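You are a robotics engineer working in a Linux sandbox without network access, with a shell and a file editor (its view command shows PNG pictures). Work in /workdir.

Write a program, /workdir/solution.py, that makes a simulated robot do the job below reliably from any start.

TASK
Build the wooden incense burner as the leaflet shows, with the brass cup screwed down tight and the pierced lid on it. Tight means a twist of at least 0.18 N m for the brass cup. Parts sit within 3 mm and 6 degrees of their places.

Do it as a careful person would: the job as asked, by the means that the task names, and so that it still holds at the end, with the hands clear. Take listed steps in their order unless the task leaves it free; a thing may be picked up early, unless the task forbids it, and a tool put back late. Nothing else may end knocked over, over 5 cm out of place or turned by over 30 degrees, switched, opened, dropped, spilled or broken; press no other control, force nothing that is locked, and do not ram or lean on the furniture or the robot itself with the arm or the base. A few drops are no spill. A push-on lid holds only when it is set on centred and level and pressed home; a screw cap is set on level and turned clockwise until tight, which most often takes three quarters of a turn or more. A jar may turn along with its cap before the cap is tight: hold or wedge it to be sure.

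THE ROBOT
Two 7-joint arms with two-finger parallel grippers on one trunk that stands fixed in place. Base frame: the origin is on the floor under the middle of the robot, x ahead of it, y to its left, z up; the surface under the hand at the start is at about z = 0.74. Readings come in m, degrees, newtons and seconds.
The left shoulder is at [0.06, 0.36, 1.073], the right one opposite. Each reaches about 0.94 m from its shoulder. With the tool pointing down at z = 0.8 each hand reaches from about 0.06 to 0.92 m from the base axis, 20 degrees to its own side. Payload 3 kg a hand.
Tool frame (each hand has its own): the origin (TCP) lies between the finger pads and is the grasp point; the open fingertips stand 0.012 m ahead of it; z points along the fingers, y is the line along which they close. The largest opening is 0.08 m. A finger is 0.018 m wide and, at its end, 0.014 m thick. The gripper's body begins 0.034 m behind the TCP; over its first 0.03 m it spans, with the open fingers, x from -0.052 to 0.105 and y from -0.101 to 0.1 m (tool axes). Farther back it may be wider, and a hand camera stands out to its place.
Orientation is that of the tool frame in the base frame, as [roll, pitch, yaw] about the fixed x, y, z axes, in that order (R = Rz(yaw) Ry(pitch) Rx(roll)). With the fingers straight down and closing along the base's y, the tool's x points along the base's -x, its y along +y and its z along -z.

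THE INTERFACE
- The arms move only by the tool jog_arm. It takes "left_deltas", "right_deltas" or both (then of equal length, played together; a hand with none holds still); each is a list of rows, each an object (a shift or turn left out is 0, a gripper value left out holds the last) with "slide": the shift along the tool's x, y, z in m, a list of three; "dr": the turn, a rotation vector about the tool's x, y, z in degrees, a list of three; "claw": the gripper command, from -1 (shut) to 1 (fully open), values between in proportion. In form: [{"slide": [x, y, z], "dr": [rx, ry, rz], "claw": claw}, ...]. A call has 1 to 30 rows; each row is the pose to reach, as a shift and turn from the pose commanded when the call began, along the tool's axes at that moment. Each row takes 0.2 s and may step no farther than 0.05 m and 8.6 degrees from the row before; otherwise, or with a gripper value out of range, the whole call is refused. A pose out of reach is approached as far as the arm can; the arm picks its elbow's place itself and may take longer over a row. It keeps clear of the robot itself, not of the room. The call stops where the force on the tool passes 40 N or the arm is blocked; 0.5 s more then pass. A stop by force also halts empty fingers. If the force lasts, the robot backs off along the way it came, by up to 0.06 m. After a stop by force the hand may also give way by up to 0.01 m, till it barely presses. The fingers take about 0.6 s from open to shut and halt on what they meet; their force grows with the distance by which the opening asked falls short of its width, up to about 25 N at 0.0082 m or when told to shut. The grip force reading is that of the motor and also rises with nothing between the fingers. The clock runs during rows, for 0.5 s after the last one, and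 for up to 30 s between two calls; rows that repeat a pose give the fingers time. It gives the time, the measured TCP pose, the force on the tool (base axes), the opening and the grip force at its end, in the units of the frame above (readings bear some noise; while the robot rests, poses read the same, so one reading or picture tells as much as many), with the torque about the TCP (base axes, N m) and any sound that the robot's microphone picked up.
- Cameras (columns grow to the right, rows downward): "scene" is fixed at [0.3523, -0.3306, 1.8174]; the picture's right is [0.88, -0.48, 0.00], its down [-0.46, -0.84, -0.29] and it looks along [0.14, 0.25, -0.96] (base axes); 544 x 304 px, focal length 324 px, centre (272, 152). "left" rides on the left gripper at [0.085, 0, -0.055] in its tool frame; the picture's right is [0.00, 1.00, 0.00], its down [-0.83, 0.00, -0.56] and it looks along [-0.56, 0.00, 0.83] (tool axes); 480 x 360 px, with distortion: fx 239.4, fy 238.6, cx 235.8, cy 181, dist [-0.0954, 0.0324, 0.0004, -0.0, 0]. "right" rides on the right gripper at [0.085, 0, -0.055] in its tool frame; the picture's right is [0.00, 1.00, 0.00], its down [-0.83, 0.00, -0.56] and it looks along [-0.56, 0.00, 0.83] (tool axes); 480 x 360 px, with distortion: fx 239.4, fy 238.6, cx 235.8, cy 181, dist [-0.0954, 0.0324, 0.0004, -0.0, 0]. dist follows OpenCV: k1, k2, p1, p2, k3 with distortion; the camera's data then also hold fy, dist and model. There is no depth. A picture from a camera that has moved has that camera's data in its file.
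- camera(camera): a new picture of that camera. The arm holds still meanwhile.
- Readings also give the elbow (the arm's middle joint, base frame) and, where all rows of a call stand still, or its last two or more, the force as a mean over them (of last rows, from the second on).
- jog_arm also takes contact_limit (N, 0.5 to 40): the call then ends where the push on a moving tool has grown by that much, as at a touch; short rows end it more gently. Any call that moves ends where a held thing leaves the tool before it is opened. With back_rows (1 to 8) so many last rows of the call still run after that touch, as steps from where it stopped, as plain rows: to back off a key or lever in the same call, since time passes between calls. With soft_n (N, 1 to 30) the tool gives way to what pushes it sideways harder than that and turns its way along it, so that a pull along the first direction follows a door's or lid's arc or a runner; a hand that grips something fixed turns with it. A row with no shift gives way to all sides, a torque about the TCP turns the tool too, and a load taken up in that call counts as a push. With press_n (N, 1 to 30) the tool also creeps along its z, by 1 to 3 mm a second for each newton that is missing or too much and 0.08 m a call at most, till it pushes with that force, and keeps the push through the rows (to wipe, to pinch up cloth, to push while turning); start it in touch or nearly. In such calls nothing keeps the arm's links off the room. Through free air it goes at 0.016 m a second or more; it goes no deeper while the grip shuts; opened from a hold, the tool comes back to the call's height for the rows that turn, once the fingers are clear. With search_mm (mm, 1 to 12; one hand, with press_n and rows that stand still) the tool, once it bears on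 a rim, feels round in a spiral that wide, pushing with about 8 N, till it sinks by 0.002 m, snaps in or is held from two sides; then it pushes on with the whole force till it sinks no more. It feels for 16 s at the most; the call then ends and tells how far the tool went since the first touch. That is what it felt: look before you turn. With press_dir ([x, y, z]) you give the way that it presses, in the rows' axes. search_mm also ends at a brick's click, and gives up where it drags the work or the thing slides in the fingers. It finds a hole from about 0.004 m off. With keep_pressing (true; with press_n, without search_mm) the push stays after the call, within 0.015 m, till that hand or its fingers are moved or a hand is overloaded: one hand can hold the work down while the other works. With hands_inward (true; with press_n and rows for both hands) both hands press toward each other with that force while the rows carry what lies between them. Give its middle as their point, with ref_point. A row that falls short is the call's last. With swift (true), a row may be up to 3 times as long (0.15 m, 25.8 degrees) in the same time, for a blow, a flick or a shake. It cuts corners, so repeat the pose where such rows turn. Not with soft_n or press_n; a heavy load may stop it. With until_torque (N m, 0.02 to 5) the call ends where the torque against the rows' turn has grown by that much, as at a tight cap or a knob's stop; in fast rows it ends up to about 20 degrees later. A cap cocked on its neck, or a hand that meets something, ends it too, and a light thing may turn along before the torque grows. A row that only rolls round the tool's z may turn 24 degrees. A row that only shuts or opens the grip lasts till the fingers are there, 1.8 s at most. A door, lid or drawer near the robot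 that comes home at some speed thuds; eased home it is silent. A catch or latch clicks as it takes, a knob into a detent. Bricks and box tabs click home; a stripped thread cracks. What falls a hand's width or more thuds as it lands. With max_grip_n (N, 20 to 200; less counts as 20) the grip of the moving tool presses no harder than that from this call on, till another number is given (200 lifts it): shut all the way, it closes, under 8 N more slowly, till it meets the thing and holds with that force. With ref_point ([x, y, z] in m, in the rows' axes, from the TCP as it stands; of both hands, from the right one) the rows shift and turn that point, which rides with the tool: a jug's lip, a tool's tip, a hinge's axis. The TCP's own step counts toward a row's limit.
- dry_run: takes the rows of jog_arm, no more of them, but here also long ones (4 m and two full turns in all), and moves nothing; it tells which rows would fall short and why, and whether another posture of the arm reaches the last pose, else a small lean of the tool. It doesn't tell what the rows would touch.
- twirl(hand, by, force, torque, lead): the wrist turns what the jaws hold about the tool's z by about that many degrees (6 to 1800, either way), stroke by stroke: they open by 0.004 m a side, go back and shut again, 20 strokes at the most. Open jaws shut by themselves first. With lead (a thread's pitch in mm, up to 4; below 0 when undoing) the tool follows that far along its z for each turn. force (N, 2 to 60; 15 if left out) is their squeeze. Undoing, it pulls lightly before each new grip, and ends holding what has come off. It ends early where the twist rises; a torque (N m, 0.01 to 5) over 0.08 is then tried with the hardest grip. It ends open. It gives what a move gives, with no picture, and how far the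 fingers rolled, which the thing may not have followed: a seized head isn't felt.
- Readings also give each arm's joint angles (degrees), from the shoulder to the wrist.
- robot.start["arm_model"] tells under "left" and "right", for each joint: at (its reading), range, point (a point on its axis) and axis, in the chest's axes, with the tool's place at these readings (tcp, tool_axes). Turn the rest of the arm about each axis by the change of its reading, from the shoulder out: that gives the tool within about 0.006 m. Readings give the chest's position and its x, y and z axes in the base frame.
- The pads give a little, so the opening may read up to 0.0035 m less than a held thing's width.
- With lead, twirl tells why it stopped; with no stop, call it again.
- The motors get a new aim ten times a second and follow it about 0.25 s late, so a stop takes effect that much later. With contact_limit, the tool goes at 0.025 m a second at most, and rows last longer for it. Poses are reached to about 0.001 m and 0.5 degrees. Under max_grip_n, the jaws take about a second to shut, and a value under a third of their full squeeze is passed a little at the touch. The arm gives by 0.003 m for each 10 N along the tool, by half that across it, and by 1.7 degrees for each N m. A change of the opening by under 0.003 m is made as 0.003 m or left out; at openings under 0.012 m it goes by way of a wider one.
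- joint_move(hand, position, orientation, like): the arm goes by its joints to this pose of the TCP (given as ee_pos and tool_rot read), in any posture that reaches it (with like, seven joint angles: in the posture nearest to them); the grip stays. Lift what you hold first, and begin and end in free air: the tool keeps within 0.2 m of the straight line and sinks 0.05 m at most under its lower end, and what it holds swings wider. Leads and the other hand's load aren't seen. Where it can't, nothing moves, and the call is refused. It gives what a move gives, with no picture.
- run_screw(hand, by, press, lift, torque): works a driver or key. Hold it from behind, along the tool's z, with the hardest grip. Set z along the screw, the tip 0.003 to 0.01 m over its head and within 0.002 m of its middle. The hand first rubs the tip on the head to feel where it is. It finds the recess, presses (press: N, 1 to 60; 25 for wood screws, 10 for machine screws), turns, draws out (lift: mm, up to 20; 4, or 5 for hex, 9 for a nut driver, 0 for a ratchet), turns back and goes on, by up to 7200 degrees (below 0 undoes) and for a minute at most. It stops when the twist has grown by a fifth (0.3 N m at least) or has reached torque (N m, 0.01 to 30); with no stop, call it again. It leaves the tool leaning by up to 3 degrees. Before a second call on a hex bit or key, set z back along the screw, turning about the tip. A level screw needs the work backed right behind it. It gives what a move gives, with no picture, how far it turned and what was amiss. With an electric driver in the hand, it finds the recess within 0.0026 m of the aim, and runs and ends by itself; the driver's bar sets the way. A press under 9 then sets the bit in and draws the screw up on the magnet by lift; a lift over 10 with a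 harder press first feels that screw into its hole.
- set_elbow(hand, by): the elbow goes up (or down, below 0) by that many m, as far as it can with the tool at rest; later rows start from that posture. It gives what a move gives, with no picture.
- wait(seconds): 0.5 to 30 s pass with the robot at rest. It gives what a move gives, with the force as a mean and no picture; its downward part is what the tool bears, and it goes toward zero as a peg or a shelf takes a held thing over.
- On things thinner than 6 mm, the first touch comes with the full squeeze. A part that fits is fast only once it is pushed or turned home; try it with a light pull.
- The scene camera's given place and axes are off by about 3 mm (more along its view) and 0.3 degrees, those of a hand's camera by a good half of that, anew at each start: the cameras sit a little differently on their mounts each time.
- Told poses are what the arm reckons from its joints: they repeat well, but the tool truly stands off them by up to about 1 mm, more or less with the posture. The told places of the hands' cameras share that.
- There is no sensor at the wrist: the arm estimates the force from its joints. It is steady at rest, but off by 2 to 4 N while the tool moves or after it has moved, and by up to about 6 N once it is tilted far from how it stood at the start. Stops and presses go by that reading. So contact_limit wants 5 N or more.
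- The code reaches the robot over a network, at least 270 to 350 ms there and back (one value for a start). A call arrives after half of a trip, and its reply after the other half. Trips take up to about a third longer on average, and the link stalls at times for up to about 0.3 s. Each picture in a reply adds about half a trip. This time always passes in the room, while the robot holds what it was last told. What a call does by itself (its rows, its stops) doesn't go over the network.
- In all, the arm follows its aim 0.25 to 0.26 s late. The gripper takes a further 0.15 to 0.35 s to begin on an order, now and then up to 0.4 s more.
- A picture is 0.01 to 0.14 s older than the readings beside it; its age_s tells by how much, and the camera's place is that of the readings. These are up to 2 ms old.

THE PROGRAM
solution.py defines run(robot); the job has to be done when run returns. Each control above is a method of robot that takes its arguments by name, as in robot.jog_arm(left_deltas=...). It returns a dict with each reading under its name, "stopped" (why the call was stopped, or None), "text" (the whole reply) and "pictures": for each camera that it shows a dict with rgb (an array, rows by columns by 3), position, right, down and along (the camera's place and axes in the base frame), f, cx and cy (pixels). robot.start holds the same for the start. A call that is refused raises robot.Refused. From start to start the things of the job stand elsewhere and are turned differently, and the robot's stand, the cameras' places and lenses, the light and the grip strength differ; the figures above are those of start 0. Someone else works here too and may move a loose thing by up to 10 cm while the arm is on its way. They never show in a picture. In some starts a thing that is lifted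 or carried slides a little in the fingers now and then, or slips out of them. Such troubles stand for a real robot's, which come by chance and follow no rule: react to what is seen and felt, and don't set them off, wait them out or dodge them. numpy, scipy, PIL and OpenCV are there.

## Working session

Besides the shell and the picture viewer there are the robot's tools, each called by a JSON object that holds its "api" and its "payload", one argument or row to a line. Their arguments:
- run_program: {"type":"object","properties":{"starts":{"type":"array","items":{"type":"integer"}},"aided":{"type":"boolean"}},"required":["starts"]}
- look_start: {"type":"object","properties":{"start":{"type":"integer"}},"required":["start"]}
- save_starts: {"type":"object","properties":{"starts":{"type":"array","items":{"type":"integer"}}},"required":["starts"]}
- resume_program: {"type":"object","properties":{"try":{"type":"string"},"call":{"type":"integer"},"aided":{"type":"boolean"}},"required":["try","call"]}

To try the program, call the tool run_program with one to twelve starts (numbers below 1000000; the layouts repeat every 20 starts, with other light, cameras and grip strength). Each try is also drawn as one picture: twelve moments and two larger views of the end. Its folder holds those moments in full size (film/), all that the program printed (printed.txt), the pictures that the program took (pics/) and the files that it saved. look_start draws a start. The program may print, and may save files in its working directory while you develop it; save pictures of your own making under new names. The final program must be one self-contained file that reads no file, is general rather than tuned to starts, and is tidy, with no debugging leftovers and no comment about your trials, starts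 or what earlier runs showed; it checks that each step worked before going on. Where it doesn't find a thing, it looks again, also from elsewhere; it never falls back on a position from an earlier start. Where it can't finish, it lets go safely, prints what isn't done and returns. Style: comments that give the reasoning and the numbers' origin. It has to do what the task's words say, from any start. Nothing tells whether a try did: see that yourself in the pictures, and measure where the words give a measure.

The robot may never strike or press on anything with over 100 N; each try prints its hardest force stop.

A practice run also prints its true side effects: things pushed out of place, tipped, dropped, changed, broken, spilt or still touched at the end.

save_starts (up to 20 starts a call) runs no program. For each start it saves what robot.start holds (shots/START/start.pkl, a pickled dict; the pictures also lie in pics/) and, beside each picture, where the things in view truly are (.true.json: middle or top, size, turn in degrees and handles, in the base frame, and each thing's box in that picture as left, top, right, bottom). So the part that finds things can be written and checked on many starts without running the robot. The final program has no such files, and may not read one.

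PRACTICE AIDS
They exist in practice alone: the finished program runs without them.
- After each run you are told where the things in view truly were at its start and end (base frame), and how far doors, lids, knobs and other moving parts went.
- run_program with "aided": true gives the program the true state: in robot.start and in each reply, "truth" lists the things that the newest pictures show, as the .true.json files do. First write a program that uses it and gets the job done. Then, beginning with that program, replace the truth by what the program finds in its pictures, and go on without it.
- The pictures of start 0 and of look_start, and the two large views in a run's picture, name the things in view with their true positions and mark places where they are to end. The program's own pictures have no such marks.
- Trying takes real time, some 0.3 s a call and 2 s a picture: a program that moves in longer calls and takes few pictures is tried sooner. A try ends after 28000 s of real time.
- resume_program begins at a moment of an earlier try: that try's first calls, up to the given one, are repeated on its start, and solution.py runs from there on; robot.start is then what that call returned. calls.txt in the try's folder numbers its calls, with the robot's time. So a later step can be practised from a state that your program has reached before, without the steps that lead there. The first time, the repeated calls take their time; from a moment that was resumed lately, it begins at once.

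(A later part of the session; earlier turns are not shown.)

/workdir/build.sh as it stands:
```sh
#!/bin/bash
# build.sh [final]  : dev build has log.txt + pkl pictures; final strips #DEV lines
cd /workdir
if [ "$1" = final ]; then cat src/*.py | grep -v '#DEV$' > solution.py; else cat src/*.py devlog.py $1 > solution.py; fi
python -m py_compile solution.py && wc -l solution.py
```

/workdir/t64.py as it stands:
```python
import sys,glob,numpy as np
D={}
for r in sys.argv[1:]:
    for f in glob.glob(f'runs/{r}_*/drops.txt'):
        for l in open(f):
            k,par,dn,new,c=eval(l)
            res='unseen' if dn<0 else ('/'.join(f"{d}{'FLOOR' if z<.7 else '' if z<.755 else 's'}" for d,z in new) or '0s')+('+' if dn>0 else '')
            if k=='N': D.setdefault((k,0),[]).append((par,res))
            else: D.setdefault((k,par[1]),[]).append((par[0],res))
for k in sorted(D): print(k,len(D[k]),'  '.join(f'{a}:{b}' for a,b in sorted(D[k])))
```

{"api": "run_program", "payload": {
  "starts": [0,1,2,3,4,6,7,9,10,12,18,19],
  "aided": true
}}

```text
start 0: the program ran to its end; ended at 134 s after 87 calls; force stops 0; side effects: burner pillar on the floor; picture: runs/100_start0/film.png
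truly, at the start (base frame, m): burner foot middle [0.532, -0.096, 0.806], turned 93.0 degrees; brass pillar middle [0.559, 0.22, 0.791], turned -124.0 degrees; brass pillar middle [0.533, 0.182, 0.791], turned -124.0 degrees; brass pillar middle [0.508, 0.144, 0.791], turned -124.0 degrees; brass pillar middle [0.482, 0.106, 0.791], turned -124.0 degrees; burner crown middle [0.663, -0.283, 0.77], turned -142.0 degrees; pierced lid middle [0.436, -0.282, 0.766], turned -97.0 degrees; brass cup middle [0.577, -0.483, 0.766], turned 106.0 degrees; pillar rack middle [0.52, 0.163, 0.753], turned -124.0 degrees; leaflet middle [0.872, 0.051, 0.873], turned -85.0 degrees
truly, at the end (base frame, m): burner foot middle [0.532, -0.097, 0.806], turned 93.0 degrees; brass pillar middle [0.449, -0.062, 0.749], turned 171.0 degrees; brass pillar middle [0.556, 0.0, 0.775], turned -116.0 degrees; brass pillar middle [0.506, 0.012, 0.775], turned -147.0 degrees; burner crown middle [0.663, -0.283, 0.77], turned -142.0 degrees; pierced lid middle [0.436, -0.282, 0.766], turned -97.0 degrees; brass cup middle [0.577, -0.483, 0.766], turned 106.0 degrees

start 1: the program ran to its end; ended at 133 s after 87 calls; force stops 0; side effects: none; picture: runs/100_start1/film.png
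truly, at the start (base frame, m): burner foot middle [0.652, 0.058, 0.806], turned 19.0 degrees; brass pillar middle [0.536, 0.351, 0.791], turned -80.0 degrees; brass pillar middle [0.544, 0.306, 0.791], turned -80.0 degrees; brass pillar middle [0.552, 0.261, 0.791], turned -80.0 degrees; brass pillar middle [0.56, 0.215, 0.791], turned -80.0 degrees; burner crown middle [0.593, -0.21, 0.77], turned -70.0 degrees; pierced lid middle [0.636, -0.336, 0.766], turned -69.0 degrees; brass cup middle [0.637, -0.423, 0.766], turned -58.0 degrees; pillar rack middle [0.548, 0.283, 0.753], turned -80.0 degrees
truly, at the end (base frame, m): burner foot middle [0.652, 0.058, 0.806], turned 19.0 degrees; brass pillar middle [0.613, 0.155, 0.775], turned -95.0 degrees; brass pillar middle [0.624, 0.056, 0.805], turned -141.0 degrees; brass pillar middle [0.571, 0.113, 0.775], turned -116.0 degrees; brass pillar middle [0.498, 0.161, 0.749], turned -63.0 degrees; burner crown middle [0.593, -0.21, 0.77], turned -70.0 degrees; pierced lid middle [0.636, -0.336, 0.766], turned -69.0 degrees; brass cup middle [0.637, -0.423, 0.766], turned -58.0 degrees; leaflet middle [0.859, 0.093, 0.873], turned -94.0 degrees; pillar rack middle [0.548, 0.283, 0.753], turned -80.0 degrees

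start 2: the program ran to its end; ended at 143 s after 87 calls; force stops 0; side effects: none; picture: runs/100_start2/film.png
truly, at the start (base frame, m): burner foot middle [0.642, 0.001, 0.806], turned 160.0 degrees; brass pillar middle [0.639, 0.33, 0.791], turned -99.0 degrees; brass pillar middle [0.632, 0.284, 0.791], turned -99.0 degrees; brass pillar middle [0.624, 0.239, 0.791], turned -99.0 degrees; brass pillar middle [0.617, 0.193, 0.791], turned -99.0 degrees; burner crown middle [0.388, -0.008, 0.77], turned 9.0 degrees; pierced lid middle [0.628, -0.382, 0.766], turned -83.0 degrees; brass cup middle [0.64, -0.239, 0.766], turned -143.0 degrees; pillar rack middle [0.628, 0.261, 0.753], turned -99.0 degrees; leaflet middle [0.874, -0.093, 0.873], turned -90.0 degrees
truly, at the end (base frame, m): burner foot middle [0.642, 0.001, 0.806], turned 160.0 degrees; brass pillar middle [0.534, 0.043, 0.749], turned 145.0 degrees; brass pillar middle [0.704, 0.088, 0.749], turned 102.0 degrees; brass pillar middle [0.601, 0.11, 0.775], turned -95.0 degrees; brass pillar middle [0.7, 0.128, 0.749], turned 79.0 degrees; burner crown middle [0.388, -0.008, 0.77], turned 9.0 degrees; pierced lid middle [0.628, -0.382, 0.766], turned -83.0 degrees; brass cup middle [0.64, -0.239, 0.766], turned -143.0 degrees; pillar rack middle [0.628, 0.261, 0.753], turned -99.0 degrees; leaflet middle [0.874, -0.093, 0.873], turned -90.0 degrees

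start 3: the program ran to its end; ended at 128 s after 82 calls; force stops 0; side effects: none; picture: runs/100_start3/film.png
truly, at the start (base frame, m): burner foot middle [0.53, -0.019, 0.806], turned 80.0 degrees; brass pillar middle [0.677, 0.256, 0.791], turned -97.0 degrees; brass pillar middle [0.671, 0.21, 0.791], turned -97.0 degrees; brass pillar middle [0.665, 0.165, 0.791], turned -97.0 degrees; brass pillar middle [0.659, 0.119, 0.791], turned -97.0 degrees; burner crown middle [0.596, -0.209, 0.77], turned 45.0 degrees; pierced lid middle [0.74, -0.434, 0.766], turned -55.0 degrees; brass cup middle [0.599, -0.346, 0.766], turned -167.0 degrees; pillar rack middle [0.668, 0.188, 0.753], turned -97.0 degrees
truly, at the end (base frame, m): burner foot middle [0.53, -0.023, 0.806], turned 78.0 degrees; brass pillar middle [0.587, 0.085, 0.775], turned -116.0 degrees; brass pillar middle [0.404, 0.38, 0.749], turned -74.0 degrees; brass pillar middle [0.342, 0.313, 0.749], turned -64.0 degrees; brass pillar middle [0.61, 0.086, 0.749], turned 31.0 degrees; burner crown middle [0.596, -0.209, 0.77], turned 45.0 degrees; pierced lid middle [0.74, -0.434, 0.766], turned -55.0 degrees; brass cup middle [0.599, -0.346, 0.766], turned -167.0 degrees; pillar rack middle [0.668, 0.188, 0.753], turned -97.0 degrees; leaflet middle [0.914, -0.02, 0.873], turned -87.0 degrees

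start 4: the program ran to its end; ended at 140 s after 87 calls; force stops 0; side effects: none; picture: runs/100_start4/film.png
truly, at the start (base frame, m): burner foot middle [0.627, 0.072, 0.806], turned 21.0 degrees; brass pillar middle [0.532, 0.339, 0.791], turned -82.0 degrees; brass pillar middle [0.538, 0.294, 0.791], turned -82.0 degrees; brass pillar middle [0.545, 0.248, 0.791], turned -82.0 degrees; brass pillar middle [0.552, 0.203, 0.791], turned -82.0 degrees; burner crown middle [0.649, -0.152, 0.77], turned 97.0 degrees; pierced lid middle [0.402, -0.091, 0.766], turned 109.0 degrees; brass cup middle [0.654, -0.32, 0.766], turned -40.0 degrees; pillar rack middle [0.542, 0.271, 0.753], turned -82.0 degrees; leaflet middle [0.899, 0.028, 0.873], turned -87.0 degrees
truly, at the end (base frame, m): burner foot middle [0.628, 0.071, 0.806], turned 21.0 degrees; brass pillar middle [0.551, 0.156, 0.775], turned -96.0 degrees; brass pillar middle [0.601, 0.156, 0.749], turned -115.0 degrees; brass pillar middle [0.619, 0.2, 0.749], turned 175.0 degrees; brass pillar middle [0.648, 0.182, 0.749], turned 149.0 degrees; burner crown middle [0.649, -0.152, 0.77], turned 97.0 degrees; pierced lid middle [0.402, -0.091, 0.766], turned 109.0 degrees; brass cup middle [0.654, -0.32, 0.766], turned -40.0 degrees; pillar rack middle [0.542, 0.271, 0.753], turned -82.0 degrees; leaflet middle [0.899, 0.028, 0.873], turned -87.0 degrees

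start 6: the program ran to its end; ended at 127 s after 81 calls; force stops 0; side effects: none; picture: runs/100_start6/film.png
truly, at the start (base frame, m): burner foot middle [0.489, 0.129, 0.806], turned 159.0 degrees; brass pillar middle [0.643, 0.402, 0.791], turned -91.0 degrees; brass pillar middle [0.642, 0.356, 0.791], turned -91.0 degrees; brass pillar middle [0.641, 0.31, 0.791], turned -91.0 degrees; brass pillar middle [0.64, 0.264, 0.791], turned -91.0 degrees; burner crown middle [0.578, -0.109, 0.77], turned 136.0 degrees; pierced lid middle [0.434, -0.281, 0.766], turned 33.0 degrees; brass cup middle [0.753, -0.148, 0.766], turned -170.0 degrees
truly, at the end (base frame, m): burner foot middle [0.488, 0.127, 0.806], turned 158.0 degrees; brass pillar middle [0.601, 0.209, 0.749], turned -119.0 degrees; brass pillar middle [0.484, 0.231, 0.749], turned 82.0 degrees; brass pillar middle [0.398, 0.34, 0.749], turned -42.0 degrees; brass pillar middle [0.595, 0.259, 0.749], turned -177.0 degrees; burner crown middle [0.578, -0.109, 0.77], turned 136.0 degrees; pierced lid middle [0.434, -0.281, 0.766], turned 33.0 degrees; brass cup middle [0.753, -0.148, 0.766], turned -170.0 degrees; pillar rack middle [0.642, 0.333, 0.753], turned -91.0 degrees; leaflet middle [0.869, 0.149, 0.873], turned -104.0 degrees

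start 7: the program ran to its end; ended at 143 s after 90 calls; force stops 0; side effects: none; picture: runs/100_start7/film.png
truly, at the start (base frame, m): burner foot middle [0.531, 0.045, 0.806], turned 3.0 degrees; brass pillar middle [0.685, 0.344, 0.791], turned -98.0 degrees; brass pillar middle [0.679, 0.299, 0.791], turned -98.0 degrees; brass pillar middle [0.673, 0.253, 0.791], turned -98.0 degrees; brass pillar middle [0.667, 0.208, 0.791], turned -98.0 degrees; burner crown middle [0.573, -0.17, 0.77], turned 145.0 degrees; pierced lid middle [0.792, -0.332, 0.766], turned 12.0 degrees; brass cup middle [0.708, -0.193, 0.766], turned 121.0 degrees; pillar rack middle [0.676, 0.276, 0.753], turned -98.0 degrees; leaflet middle [0.899, -0.041, 0.873], turned -91.0 degrees
truly, at the end (base frame, m): burner foot middle [0.531, 0.043, 0.806], turned 2.0 degrees; brass pillar middle [0.581, 0.27, 0.749], turned -126.0 degrees; brass pillar middle [0.461, 0.109, 0.749], turned -44.0 degrees; brass pillar middle [0.621, 0.175, 0.749], turned 65.0 degrees; brass pillar middle [0.441, 0.144, 0.749], turned -171.0 degrees; burner crown middle [0.573, -0.17, 0.77], turned 145.0 degrees; pierced lid middle [0.792, -0.332, 0.766], turned 12.0 degrees; brass cup middle [0.708, -0.193, 0.766], turned 121.0 degrees; pillar rack middle [0.676, 0.276, 0.753], turned -98.0 degrees; leaflet middle [0.899, -0.041, 0.873], turned -91.0 degrees

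start 9: the program ran to its end; ended at 148 s after 92 calls; force stops 0; side effects: none; picture: runs/100_start9/film.png
truly, at the start (base frame, m): burner foot middle [0.383, -0.058, 0.806], turned -105.0 degrees; brass pillar middle [0.553, 0.338, 0.791], turned -82.0 degrees; brass pillar middle [0.559, 0.292, 0.791], turned -82.0 degrees; brass pillar middle [0.566, 0.247, 0.791], turned -82.0 degrees; brass pillar middle [0.572, 0.201, 0.791], turned -82.0 degrees; burner crown middle [0.607, -0.112, 0.77], turned -75.0 degrees; pierced lid middle [0.616, -0.365, 0.766], turned 155.0 degrees; brass cup middle [0.524, -0.257, 0.766], turned -77.0 degrees; pillar rack middle [0.562, 0.269, 0.753], turned -82.0 degrees; leaflet middle [0.811, -0.033, 0.873], turned -85.0 degrees
truly, at the end (base frame, m): burner foot middle [0.383, -0.058, 0.806], turned -105.0 degrees; brass pillar middle [0.505, -0.089, 0.748], turned 6.0 degrees; brass pillar middle [0.384, 0.052, 0.775], turned -127.0 degrees; brass pillar middle [0.487, -0.089, 0.756], turned -71.0 degrees; brass pillar middle [0.368, 0.021, 0.775], turned -159.0 degrees; burner crown middle [0.607, -0.112, 0.77], turned -75.0 degrees; pierced lid middle [0.616, -0.365, 0.766], turned 155.0 degrees; brass cup middle [0.524, -0.257, 0.766], turned -77.0 degrees; pillar rack middle [0.562, 0.269, 0.753], turned -82.0 degrees

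start 10: the program ran to its end; ended at 148 s after 90 calls; force stops 0; side effects: burner pillar is still touched; picture: runs/100_start10/film.png
truly, at the start (base frame, m): burner foot middle [0.519, -0.16, 0.806], turned -48.0 degrees; brass pillar middle [0.594, 0.19, 0.791], turned -82.0 degrees; brass pillar middle [0.6, 0.144, 0.791], turned -82.0 degrees; brass pillar middle [0.606, 0.099, 0.791], turned -82.0 degrees; brass pillar middle [0.613, 0.053, 0.791], turned -82.0 degrees; burner crown middle [0.452, 0.139, 0.77], turned 57.0 degrees; pierced lid middle [0.778, -0.317, 0.766], turned 156.0 degrees; brass cup middle [0.4, -0.318, 0.766], turned -20.0 degrees; pillar rack middle [0.603, 0.121, 0.753], turned -82.0 degrees; leaflet middle [0.836, -0.022, 0.873], turned -84.0 degrees
truly, at the end (base frame, m): burner foot middle [0.52, -0.161, 0.806], turned -47.0 degrees; brass pillar middle [0.453, -0.069, 0.775], turned -117.0 degrees; brass pillar middle [0.434, -0.094, 0.749], turned -171.0 degrees; brass pillar middle [0.654, 0.009, 0.749], turned -94.0 degrees; burner crown middle [0.452, 0.139, 0.77], turned 57.0 degrees; pierced lid middle [0.778, -0.317, 0.766], turned 156.0 degrees; brass cup middle [0.4, -0.318, 0.766], turned -20.0 degrees; pillar rack middle [0.603, 0.122, 0.753], turned -82.0 degrees; leaflet middle [0.836, -0.022, 0.873], turned -84.0 degrees

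start 12: the program ran to its end; ended at 144 s after 91 calls; force stops 0; side effects: none; picture: runs/100_start12/film.png
truly, at the start (base frame, m): burner foot middle [0.531, 0.079, 0.806], turned 76.0 degrees; brass pillar middle [0.629, 0.347, 0.791], turned -64.0 degrees; brass pillar middle [0.649, 0.305, 0.791], turned -64.0 degrees; brass pillar middle [0.669, 0.264, 0.791], turned -64.0 degrees; brass pillar middle [0.69, 0.223, 0.791], turned -64.0 degrees; burner crown middle [0.53, -0.191, 0.77], turned 127.0 degrees; pierced lid middle [0.659, -0.163, 0.766], turned 169.0 degrees; brass cup middle [0.565, -0.043, 0.766], turned -89.0 degrees; pillar rack middle [0.659, 0.285, 0.753], turned -64.0 degrees
truly, at the end (base frame, m): burner foot middle [0.531, 0.079, 0.806], turned 76.0 degrees; brass pillar middle [0.474, 0.177, 0.748], turned -142.0 degrees; brass pillar middle [0.395, 0.114, 0.749], turned -135.0 degrees; brass pillar middle [0.594, 0.171, 0.749], turned 165.0 degrees; brass pillar middle [0.638, 0.148, 0.749], turned -113.0 degrees; burner crown middle [0.53, -0.191, 0.77], turned 127.0 degrees; pierced lid middle [0.659, -0.163, 0.766], turned 169.0 degrees; brass cup middle [0.565, -0.043, 0.766], turned -89.0 degrees; pillar rack middle [0.659, 0.285, 0.753], turned -64.0 degrees; leaflet middle [0.86, 0.151, 0.873], turned -87.0 degrees

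start 18: the program ran to its end; ended at 120 s after 79 calls; force stops 0; side effects: burner pillar is still touched; picture: runs/100_start18/film.png
truly, at the start (base frame, m): burner foot middle [0.406, 0.093, 0.806], turned -2.0 degrees; brass pillar middle [0.436, 0.354, 0.791], turned -78.0 degrees; brass pillar middle [0.446, 0.309, 0.791], turned -78.0 degrees; brass pillar middle [0.456, 0.264, 0.791], turned -78.0 degrees; brass pillar middle [0.465, 0.219, 0.791], turned -78.0 degrees; burner crown middle [0.341, -0.087, 0.77], turned -161.0 degrees; pierced lid middle [0.545, -0.252, 0.766], turned -105.0 degrees; brass cup middle [0.595, -0.003, 0.766], turned 48.0 degrees; pillar rack middle [0.451, 0.286, 0.753], turned -78.0 degrees
truly, at the end (base frame, m): burner foot middle [0.406, 0.092, 0.806], turned -2.0 degrees; brass pillar middle [0.548, 0.203, 0.749], turned 5.0 degrees; brass pillar middle [0.471, 0.156, 0.749], turned -113.0 degrees; brass pillar middle [0.383, 0.198, 0.775], turned -78.0 degrees; brass pillar middle [0.171, 0.454, 0.748], turned 129.0 degrees; burner crown middle [0.341, -0.087, 0.77], turned -161.0 degrees; pierced lid middle [0.545, -0.252, 0.766], turned -105.0 degrees; brass cup middle [0.595, -0.003, 0.766], turned 48.0 degrees; pillar rack middle [0.451, 0.286, 0.753], turned -78.0 degrees; leaflet middle [0.81, 0.075, 0.873], turned -91.0 degrees

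start 19: the program ran to its end; ended at 136 s after 84 calls; force stops 0; side effects: none; picture: runs/100_start19/film.png
truly, at the start (base frame, m): burner foot middle [0.616, -0.179, 0.806], turned -78.0 degrees; brass pillar middle [0.54, 0.184, 0.791], turned -68.0 degrees; brass pillar middle [0.558, 0.142, 0.791], turned -68.0 degrees; brass pillar middle [0.575, 0.099, 0.791], turned -68.0 degrees; brass pillar middle [0.592, 0.057, 0.791], turned -68.0 degrees; burner crown middle [0.434, -0.223, 0.77], turned 46.0 degrees; pierced lid middle [0.728, -0.38, 0.766], turned 21.0 degrees; brass cup middle [0.605, -0.299, 0.766], turned 120.0 degrees; pillar rack middle [0.566, 0.121, 0.753], turned -68.0 degrees; leaflet middle [0.858, -0.105, 0.873], turned -86.0 degrees
truly, at the end (base frame, m): burner foot middle [0.618, -0.182, 0.806], turned -80.0 degrees; brass pillar middle [0.631, -0.105, 0.749], turned 103.0 degrees; brass pillar middle [0.574, -0.085, 0.752], turned -88.0 degrees; brass pillar middle [0.62, -0.057, 0.748], turned -27.0 degrees; brass pillar middle [0.563, -0.026, 0.749], turned -4.0 degrees; burner crown middle [0.434, -0.223, 0.77], turned 46.0 degrees; pierced lid middle [0.728, -0.38, 0.766], turned 21.0 degrees; brass cup middle [0.605, -0.299, 0.766], turned 120.0 degrees; leaflet middle [0.858, -0.105, 0.873], turned -86.0 degrees; pillar rack middle [0.566, 0.121, 0.753], turned -68.0 degrees
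```

```bash
cd /workdir; sed -i "s/'LOST'/'unseen'/; s/{'' if z<.755 else 's'}/{'FLOOR' if z<.7 else '' if z<.755 else 's'}/" t64.py; python t64.py 100; ./build.sh final
```

```text
('F', 'low') 24 80:7  87:34  88:3  92:4/13/8/12  93:5  93:5/5s  93:5/7  93:6  96:103FLOOR  96:8s  100:9  101:4  101:6/42  104:5/10  105:34  109:14  109:2  109:4/4  111:5/6  111:6  114:2  114:3  115:5  117:5
('F', 'slow') 24 88:31  89:11/4  90:0s  92:10  93:7/20  99:14/6  101:0s  102:0s  103:2s  105:0s  107:7/10  109:3/4  110:2/7/6  112:5  113:0s  113:0s  113:0s  115:0s  115:1s  115:1s  115:4  117:0s  118:0s  122:0s
2102 solution.py
```

```bash
cd /workdir && wc -l src/*.py && md5sum solution.py && cat build.sh
```

```text
   283 src/a_shapes.py
   477 src/b_vision.py
   223 src/c_hands.py
   257 src/d_table.py
   880 src/e_build.py
  2120 total
3fa5832ebf7e21840306cf3d3d9fbec7  solution.py
#!/bin/bash
# build.sh [final]  : dev build has log.txt + pkl pictures; final strips #DEV lines
cd /workdir
if [ "$1" = final ]; then cat src/*.py | grep -v '#DEV$' > solution.py; else cat src/*.py devlog.py $1 > solution.py; fi
python -m py_compile solution.py && wc -l solution.py
```

```bash
cd /workdir && cat src/c_hands.py
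```

```text
# ---------------------------------------------------------------- the hands

class Setback(Exception):
    """A step didn't work out; it is begun again, with a fresh look and a fresh grip."""


class Moved(Setback):
    """A thing isn't where it was seen last; what the hand holds is still held well."""


DOWN = np.diag([-1.0, 1.0, -1.0])
HIGH = 0.30          # TCP height at which the hand passes over the 0.265 m leaflet
REACH = 0.72         # from the shoulder, level; beyond it the fingers barely point down
TOUCH_N = 12         # the force reading jumps by up to 6 N where a move turns back
# By the arm's model, the wrist joint lies so far behind the TCP and so far off the tool's axis.
WRIST_BACK, WRIST_ASIDE = 0.207, 0.088
WRIST_RADIUS = 0.06  # its housing, as the scene camera shows it


def hand_pose(p, yaw, lean=(0, 0, 0)):
    """Fingers down with the camera behind them, then leant (a rotation vector) and yawed."""
    return Pose(p, turn(UP, yaw) @ rotmat(lean) @ DOWN)


def yaw_and_lean(pose):
    yaw = Pose(R=swing(pose.axis, -UP) @ pose.R).yaw
    return yaw, rotvec(turn(UP, -yaw) @ pose.R @ DOWN)


def hand_boxes(opening):
    """Lower and upper corners, in the tool's frame, of boxes round the half of a hand at +y."""
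    y = opening / MM / 2
    return np.array([[(-9, y, -8), (9, y + 15, 12)],             # fingertip
                     [(-10.5, y + 8, -22), (10.5, y + 24, -8)],  # finger
                     [(-10.5, y + 8, -36), (10.5, y + 27, -22)],
                     [(-32, 0, -110), (32, 101, -34)],           # palm
                     [(-52, 0, -260), (52, 50, -45)],            # wrist and its plug
                     [(0, 0, -90), (105, 30, -40)]]) * MM        # camera


def clearance(tool, opening, points):
    """The smallest gap between a hand and the points."""
    low, high = hand_boxes(opening).transpose(1, 0, 2)
    local = tool.inverse()(points[length(points - tool.p) < 0.3])[:, None]
    local[..., 1] = abs(local[..., 1])
    beyond = np.maximum(low - local, local - high)
    return (length(np.maximum(beyond, 0)) + np.minimum(beyond.max(-1), 0)).min(initial=1)


def table_gap(tool, opening):
    """The height of the lowest point of a hand and its wrist."""
    low, high = hand_boxes(opening).transpose(1, 0, 2)
    x, y, z = tool.R[2]
    boxes = np.minimum(low * [x, -abs(y), z], high * [x, -abs(y), z]).sum(1)
    wrist = -WRIST_BACK * z - WRIST_ASIDE * np.hypot(x, y) - WRIST_RADIUS
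    return tool.height + min(boxes.min(), wrist)


class Hand:
    """One arm with its gripper and camera, moved by poses in the base frame."""

    def __init__(self, robot, name):
        self.robot, self.name, self.reply = robot, name, robot.start
        self.side = 1 if name == "left" else -1
        self.shoulder = np.add(self.reply["chest position"],
                               self.reply["arm_model"][name]["point"][0])
        # Beside the work, out of the other arm's way.
        self.parked = hand_pose([0.42, 0.5 * self.side, TABLE_Z + HIGH], 0)
        self.aim, self.samples = self.pose, 1
        self.mount_errors = []
        self.view_of(self.reply["pictures"][name])

    def reading(self, key):
        return self.reply[f"{self.name}_{key}"]

    @property
    def pose(self):
        angles = self.reading("tool_rot")
        return Pose(self.reading("ee_pos"), Rotation.from_euler("xyz", angles, True).as_matrix())

    @property
    def width(self):
        return self.reading("grip_width")

    def view_of(self, picture):
        """Any picture of the open fingers high above the table also calibrates the camera."""
        if not self.mount_errors or (self.width > 0.078 and self.pose.height > 0.25):
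            self.mount_errors.append(mount_error(View(picture, self.pose, self.width)))
        return View(picture, self.pose, self.width, np.median(self.mount_errors, axis=0))

    def look(self):
        return self.view_of(self.robot.camera(camera=self.name)["pictures"][self.name])

    def stretch(self, pose):
        return length((pose.p - self.shoulder)[:2])

    def at_ease(self, point):
        return REACH / 2 < self.stretch(Pose(point)) < REACH

    def middle_yaw(self, pose):
        """The yaw at which the last joint is in the middle of its range of +-164 degrees."""
        return bearing(pose.p - self.shoulder) - 45 * self.side

    def wrist_turn(self, pose):
        return wrap(yaw_and_lean(pose)[0] - self.middle_yaw(pose))

    def wrist_gap(self, tool, points):
        """The gap between the wrist's housing and the points, to about 30 mm."""
        centre = tool(-UP * WRIST_BACK)
        # The joint's axis is square to the way to the elbow, which is over the shoulder, and the
        # forearm joins it from one side.
        axis = unit(np.cross(tool.axis, self.shoulder + 0.25 * UP - centre))
        joint = centre + WRIST_ASIDE * np.cross(axis, tool.axis)
        gaps = [length(points - end).min(initial=1) for end in (joint, joint + 0.09 * axis)]
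        return min(gaps) - WRIST_RADIUS

    def path(self, start, goal, step):
        """A straight way on which the wrist turns through its middle, never past its stop."""
        a, b = (np.r_[pose.p, self.middle_yaw(pose) + self.wrist_turn(pose), yaw_and_lean(pose)[1]]
                for pose in (start, goal))
        stations = [a, b]
        if abs(b[3] - a[3]) > 45:        # a hand that leans far is righted while it turns
            stations[1:1] = [np.r_[q[:4], 0, 0, 0] for q in (a, b) if length(q[4:]) > 30]
        poses = []
        for a, b in zip(stations, stations[1:]):
            angle = abs(b[3] - a[3]) + length(b[4:] - a[4:])
            count = int(max(length(b[:3] - a[:3]) / step, angle / 8)) + 1    # 8.6 are allowed
            poses += [hand_pose(q[:3], q[3], q[4:]) for q in np.linspace(a, b, count + 1)[1:]]
        return poses

    def route(self, stations, step):
        legs = zip([self.aim, *stations], stations)
        return [pose for start, end in legs for pose in self.path(start, end, step)]

    def rows(self, poses, opening=None):
        claw = {} if opening is None else {"claw": opening / 0.04 - 1}
        steps = [self.aim.inverse() @ pose for pose in poses]
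        return {f"{self.name}_deltas": [{"slide": step.p.round(6).tolist(),
                                         "dr": rotvec(step.R).round(4).tolist(), **claw}
                                        for step in steps]}

    def play(self, poses, opening=None, **options):
        """Runs through the poses; tells why it was stopped, or None."""
        for first in range(0, len(poses), 20):       # no call turns by more than half a circle
            part = poses[first:first + 20]
            self.reply = self.robot.jog_arm(**self.rows(part, opening), **options)
            self.aim, stopped = part[-1], self.reply["stopped"]
            if stopped:
                break
        self.follow_aim(bool(stopped) or "press_n" in options)
        if stopped and "left the tool" in stopped:
            raise Setback("the part slipped out of the fingers")
        return stopped

    def follow_aim(self, loaded):
        """Rows count from the commanded pose, which isn't told: average the readings for it."""
        miss = self.aim.inverse() @ self.pose
        self.samples = 0 if loaded or difference(self.aim, self.pose) > 5 else self.samples + 1
        share = 1 / np.clip(self.samples, 1, 6)
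        self.aim = self.aim @ Pose(share * miss.p, rotmat(share * rotvec(miss.R)))

    def follow(self, stations, opening=None, step=0.04, slack=0.0, **options):
        """A move through free air, which has to arrive; a touch within slack of its end does."""
        stopped = self.play(self.route(stations, step), opening, **options)
        if stopped and length(self.pose.p - stations[-1].p) >= slack:
            raise Setback(f"the {self.name} hand has met something")
        if difference(self.pose, stations[-1]) > 20:
            self.unwind()
            raise Setback(f"the {self.name} hand didn't reach far enough")

    def go(self, goal, opening=None, step=0.04):
        self.follow([goal], opening, step)

    def creep(self, goal, slack=0.0):
        self.follow([goal], step=5 * MM, slack=slack, contact_limit=TOUCH_N)

    def feel(self, goal, limit=TOUCH_N):
        """Goes on at 10 mm a second until it touches; tells whether it did."""
        return bool(self.play(self.path(self.aim, goal, 2 * MM), contact_limit=limit))

    def grip(self, opening):
        self.play([self.aim], opening)

    def rise(self, height, aside=(0, 0, 0)):
        """20 mm slowly, as a peg may have to leave its hole; then up and aside."""
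        start = self.aim
        if height > start.height + 5 * MM:
            clear = start.at_height(min(height, start.height + 20 * MM))
            away = clear.shifted(aside).at_height(height)
            if self.play(self.path(start, clear, 5 * MM) + self.path(clear, away, 0.025)):
                raise Setback(f"the {self.name} hand is caught")

    def travel(self, goal, opening=None):
        self.rise(min(goal.height, 0.24))            # above the finished burner, 0.219 m high
        self.go(goal, opening)

    def reaches(self, *goals):
        poses = [self.aim.at_height(max(self.aim.height, goals[0].height))]
        for goal in goals:
            poses += self.path(poses[-1], goal, 0.04)[::-4][::-1]
        return "every row is in reach" in self.robot.dry_run(**self.rows(poses[:30]))["text"]

    def park(self):
        if length(self.pose.p - self.parked.p) > 0.02:
            self.travel(self.parked)

    def unwind(self):
        """Leant grips can leave the upper arm or the forearm turned far round, near its stops."""
        if max(map(abs, self.reading("joint angles")[:5:2])) < 100:
            return
        # A move by the joints swings wide, so it is only made high above the work.
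        aloft = self.parked.raised(0.1)
        self.rise(aloft.height)
        self.play(self.path(self.aim, aloft, 0.04))
        if self.pose.height > HIGH - 0.05:
            angles = Rotation.from_matrix(aloft.R).as_euler("xyz", True)
            with suppress(self.robot.Refused):       # then it has to do as it is
                self.reply = self.robot.joint_move(
                    hand=self.name, position=aloft.p.tolist(), orientation=angles.tolist(),
                    like=self.robot.start[f"{self.name}_joint angles"])
                self.follow_aim(True)
```

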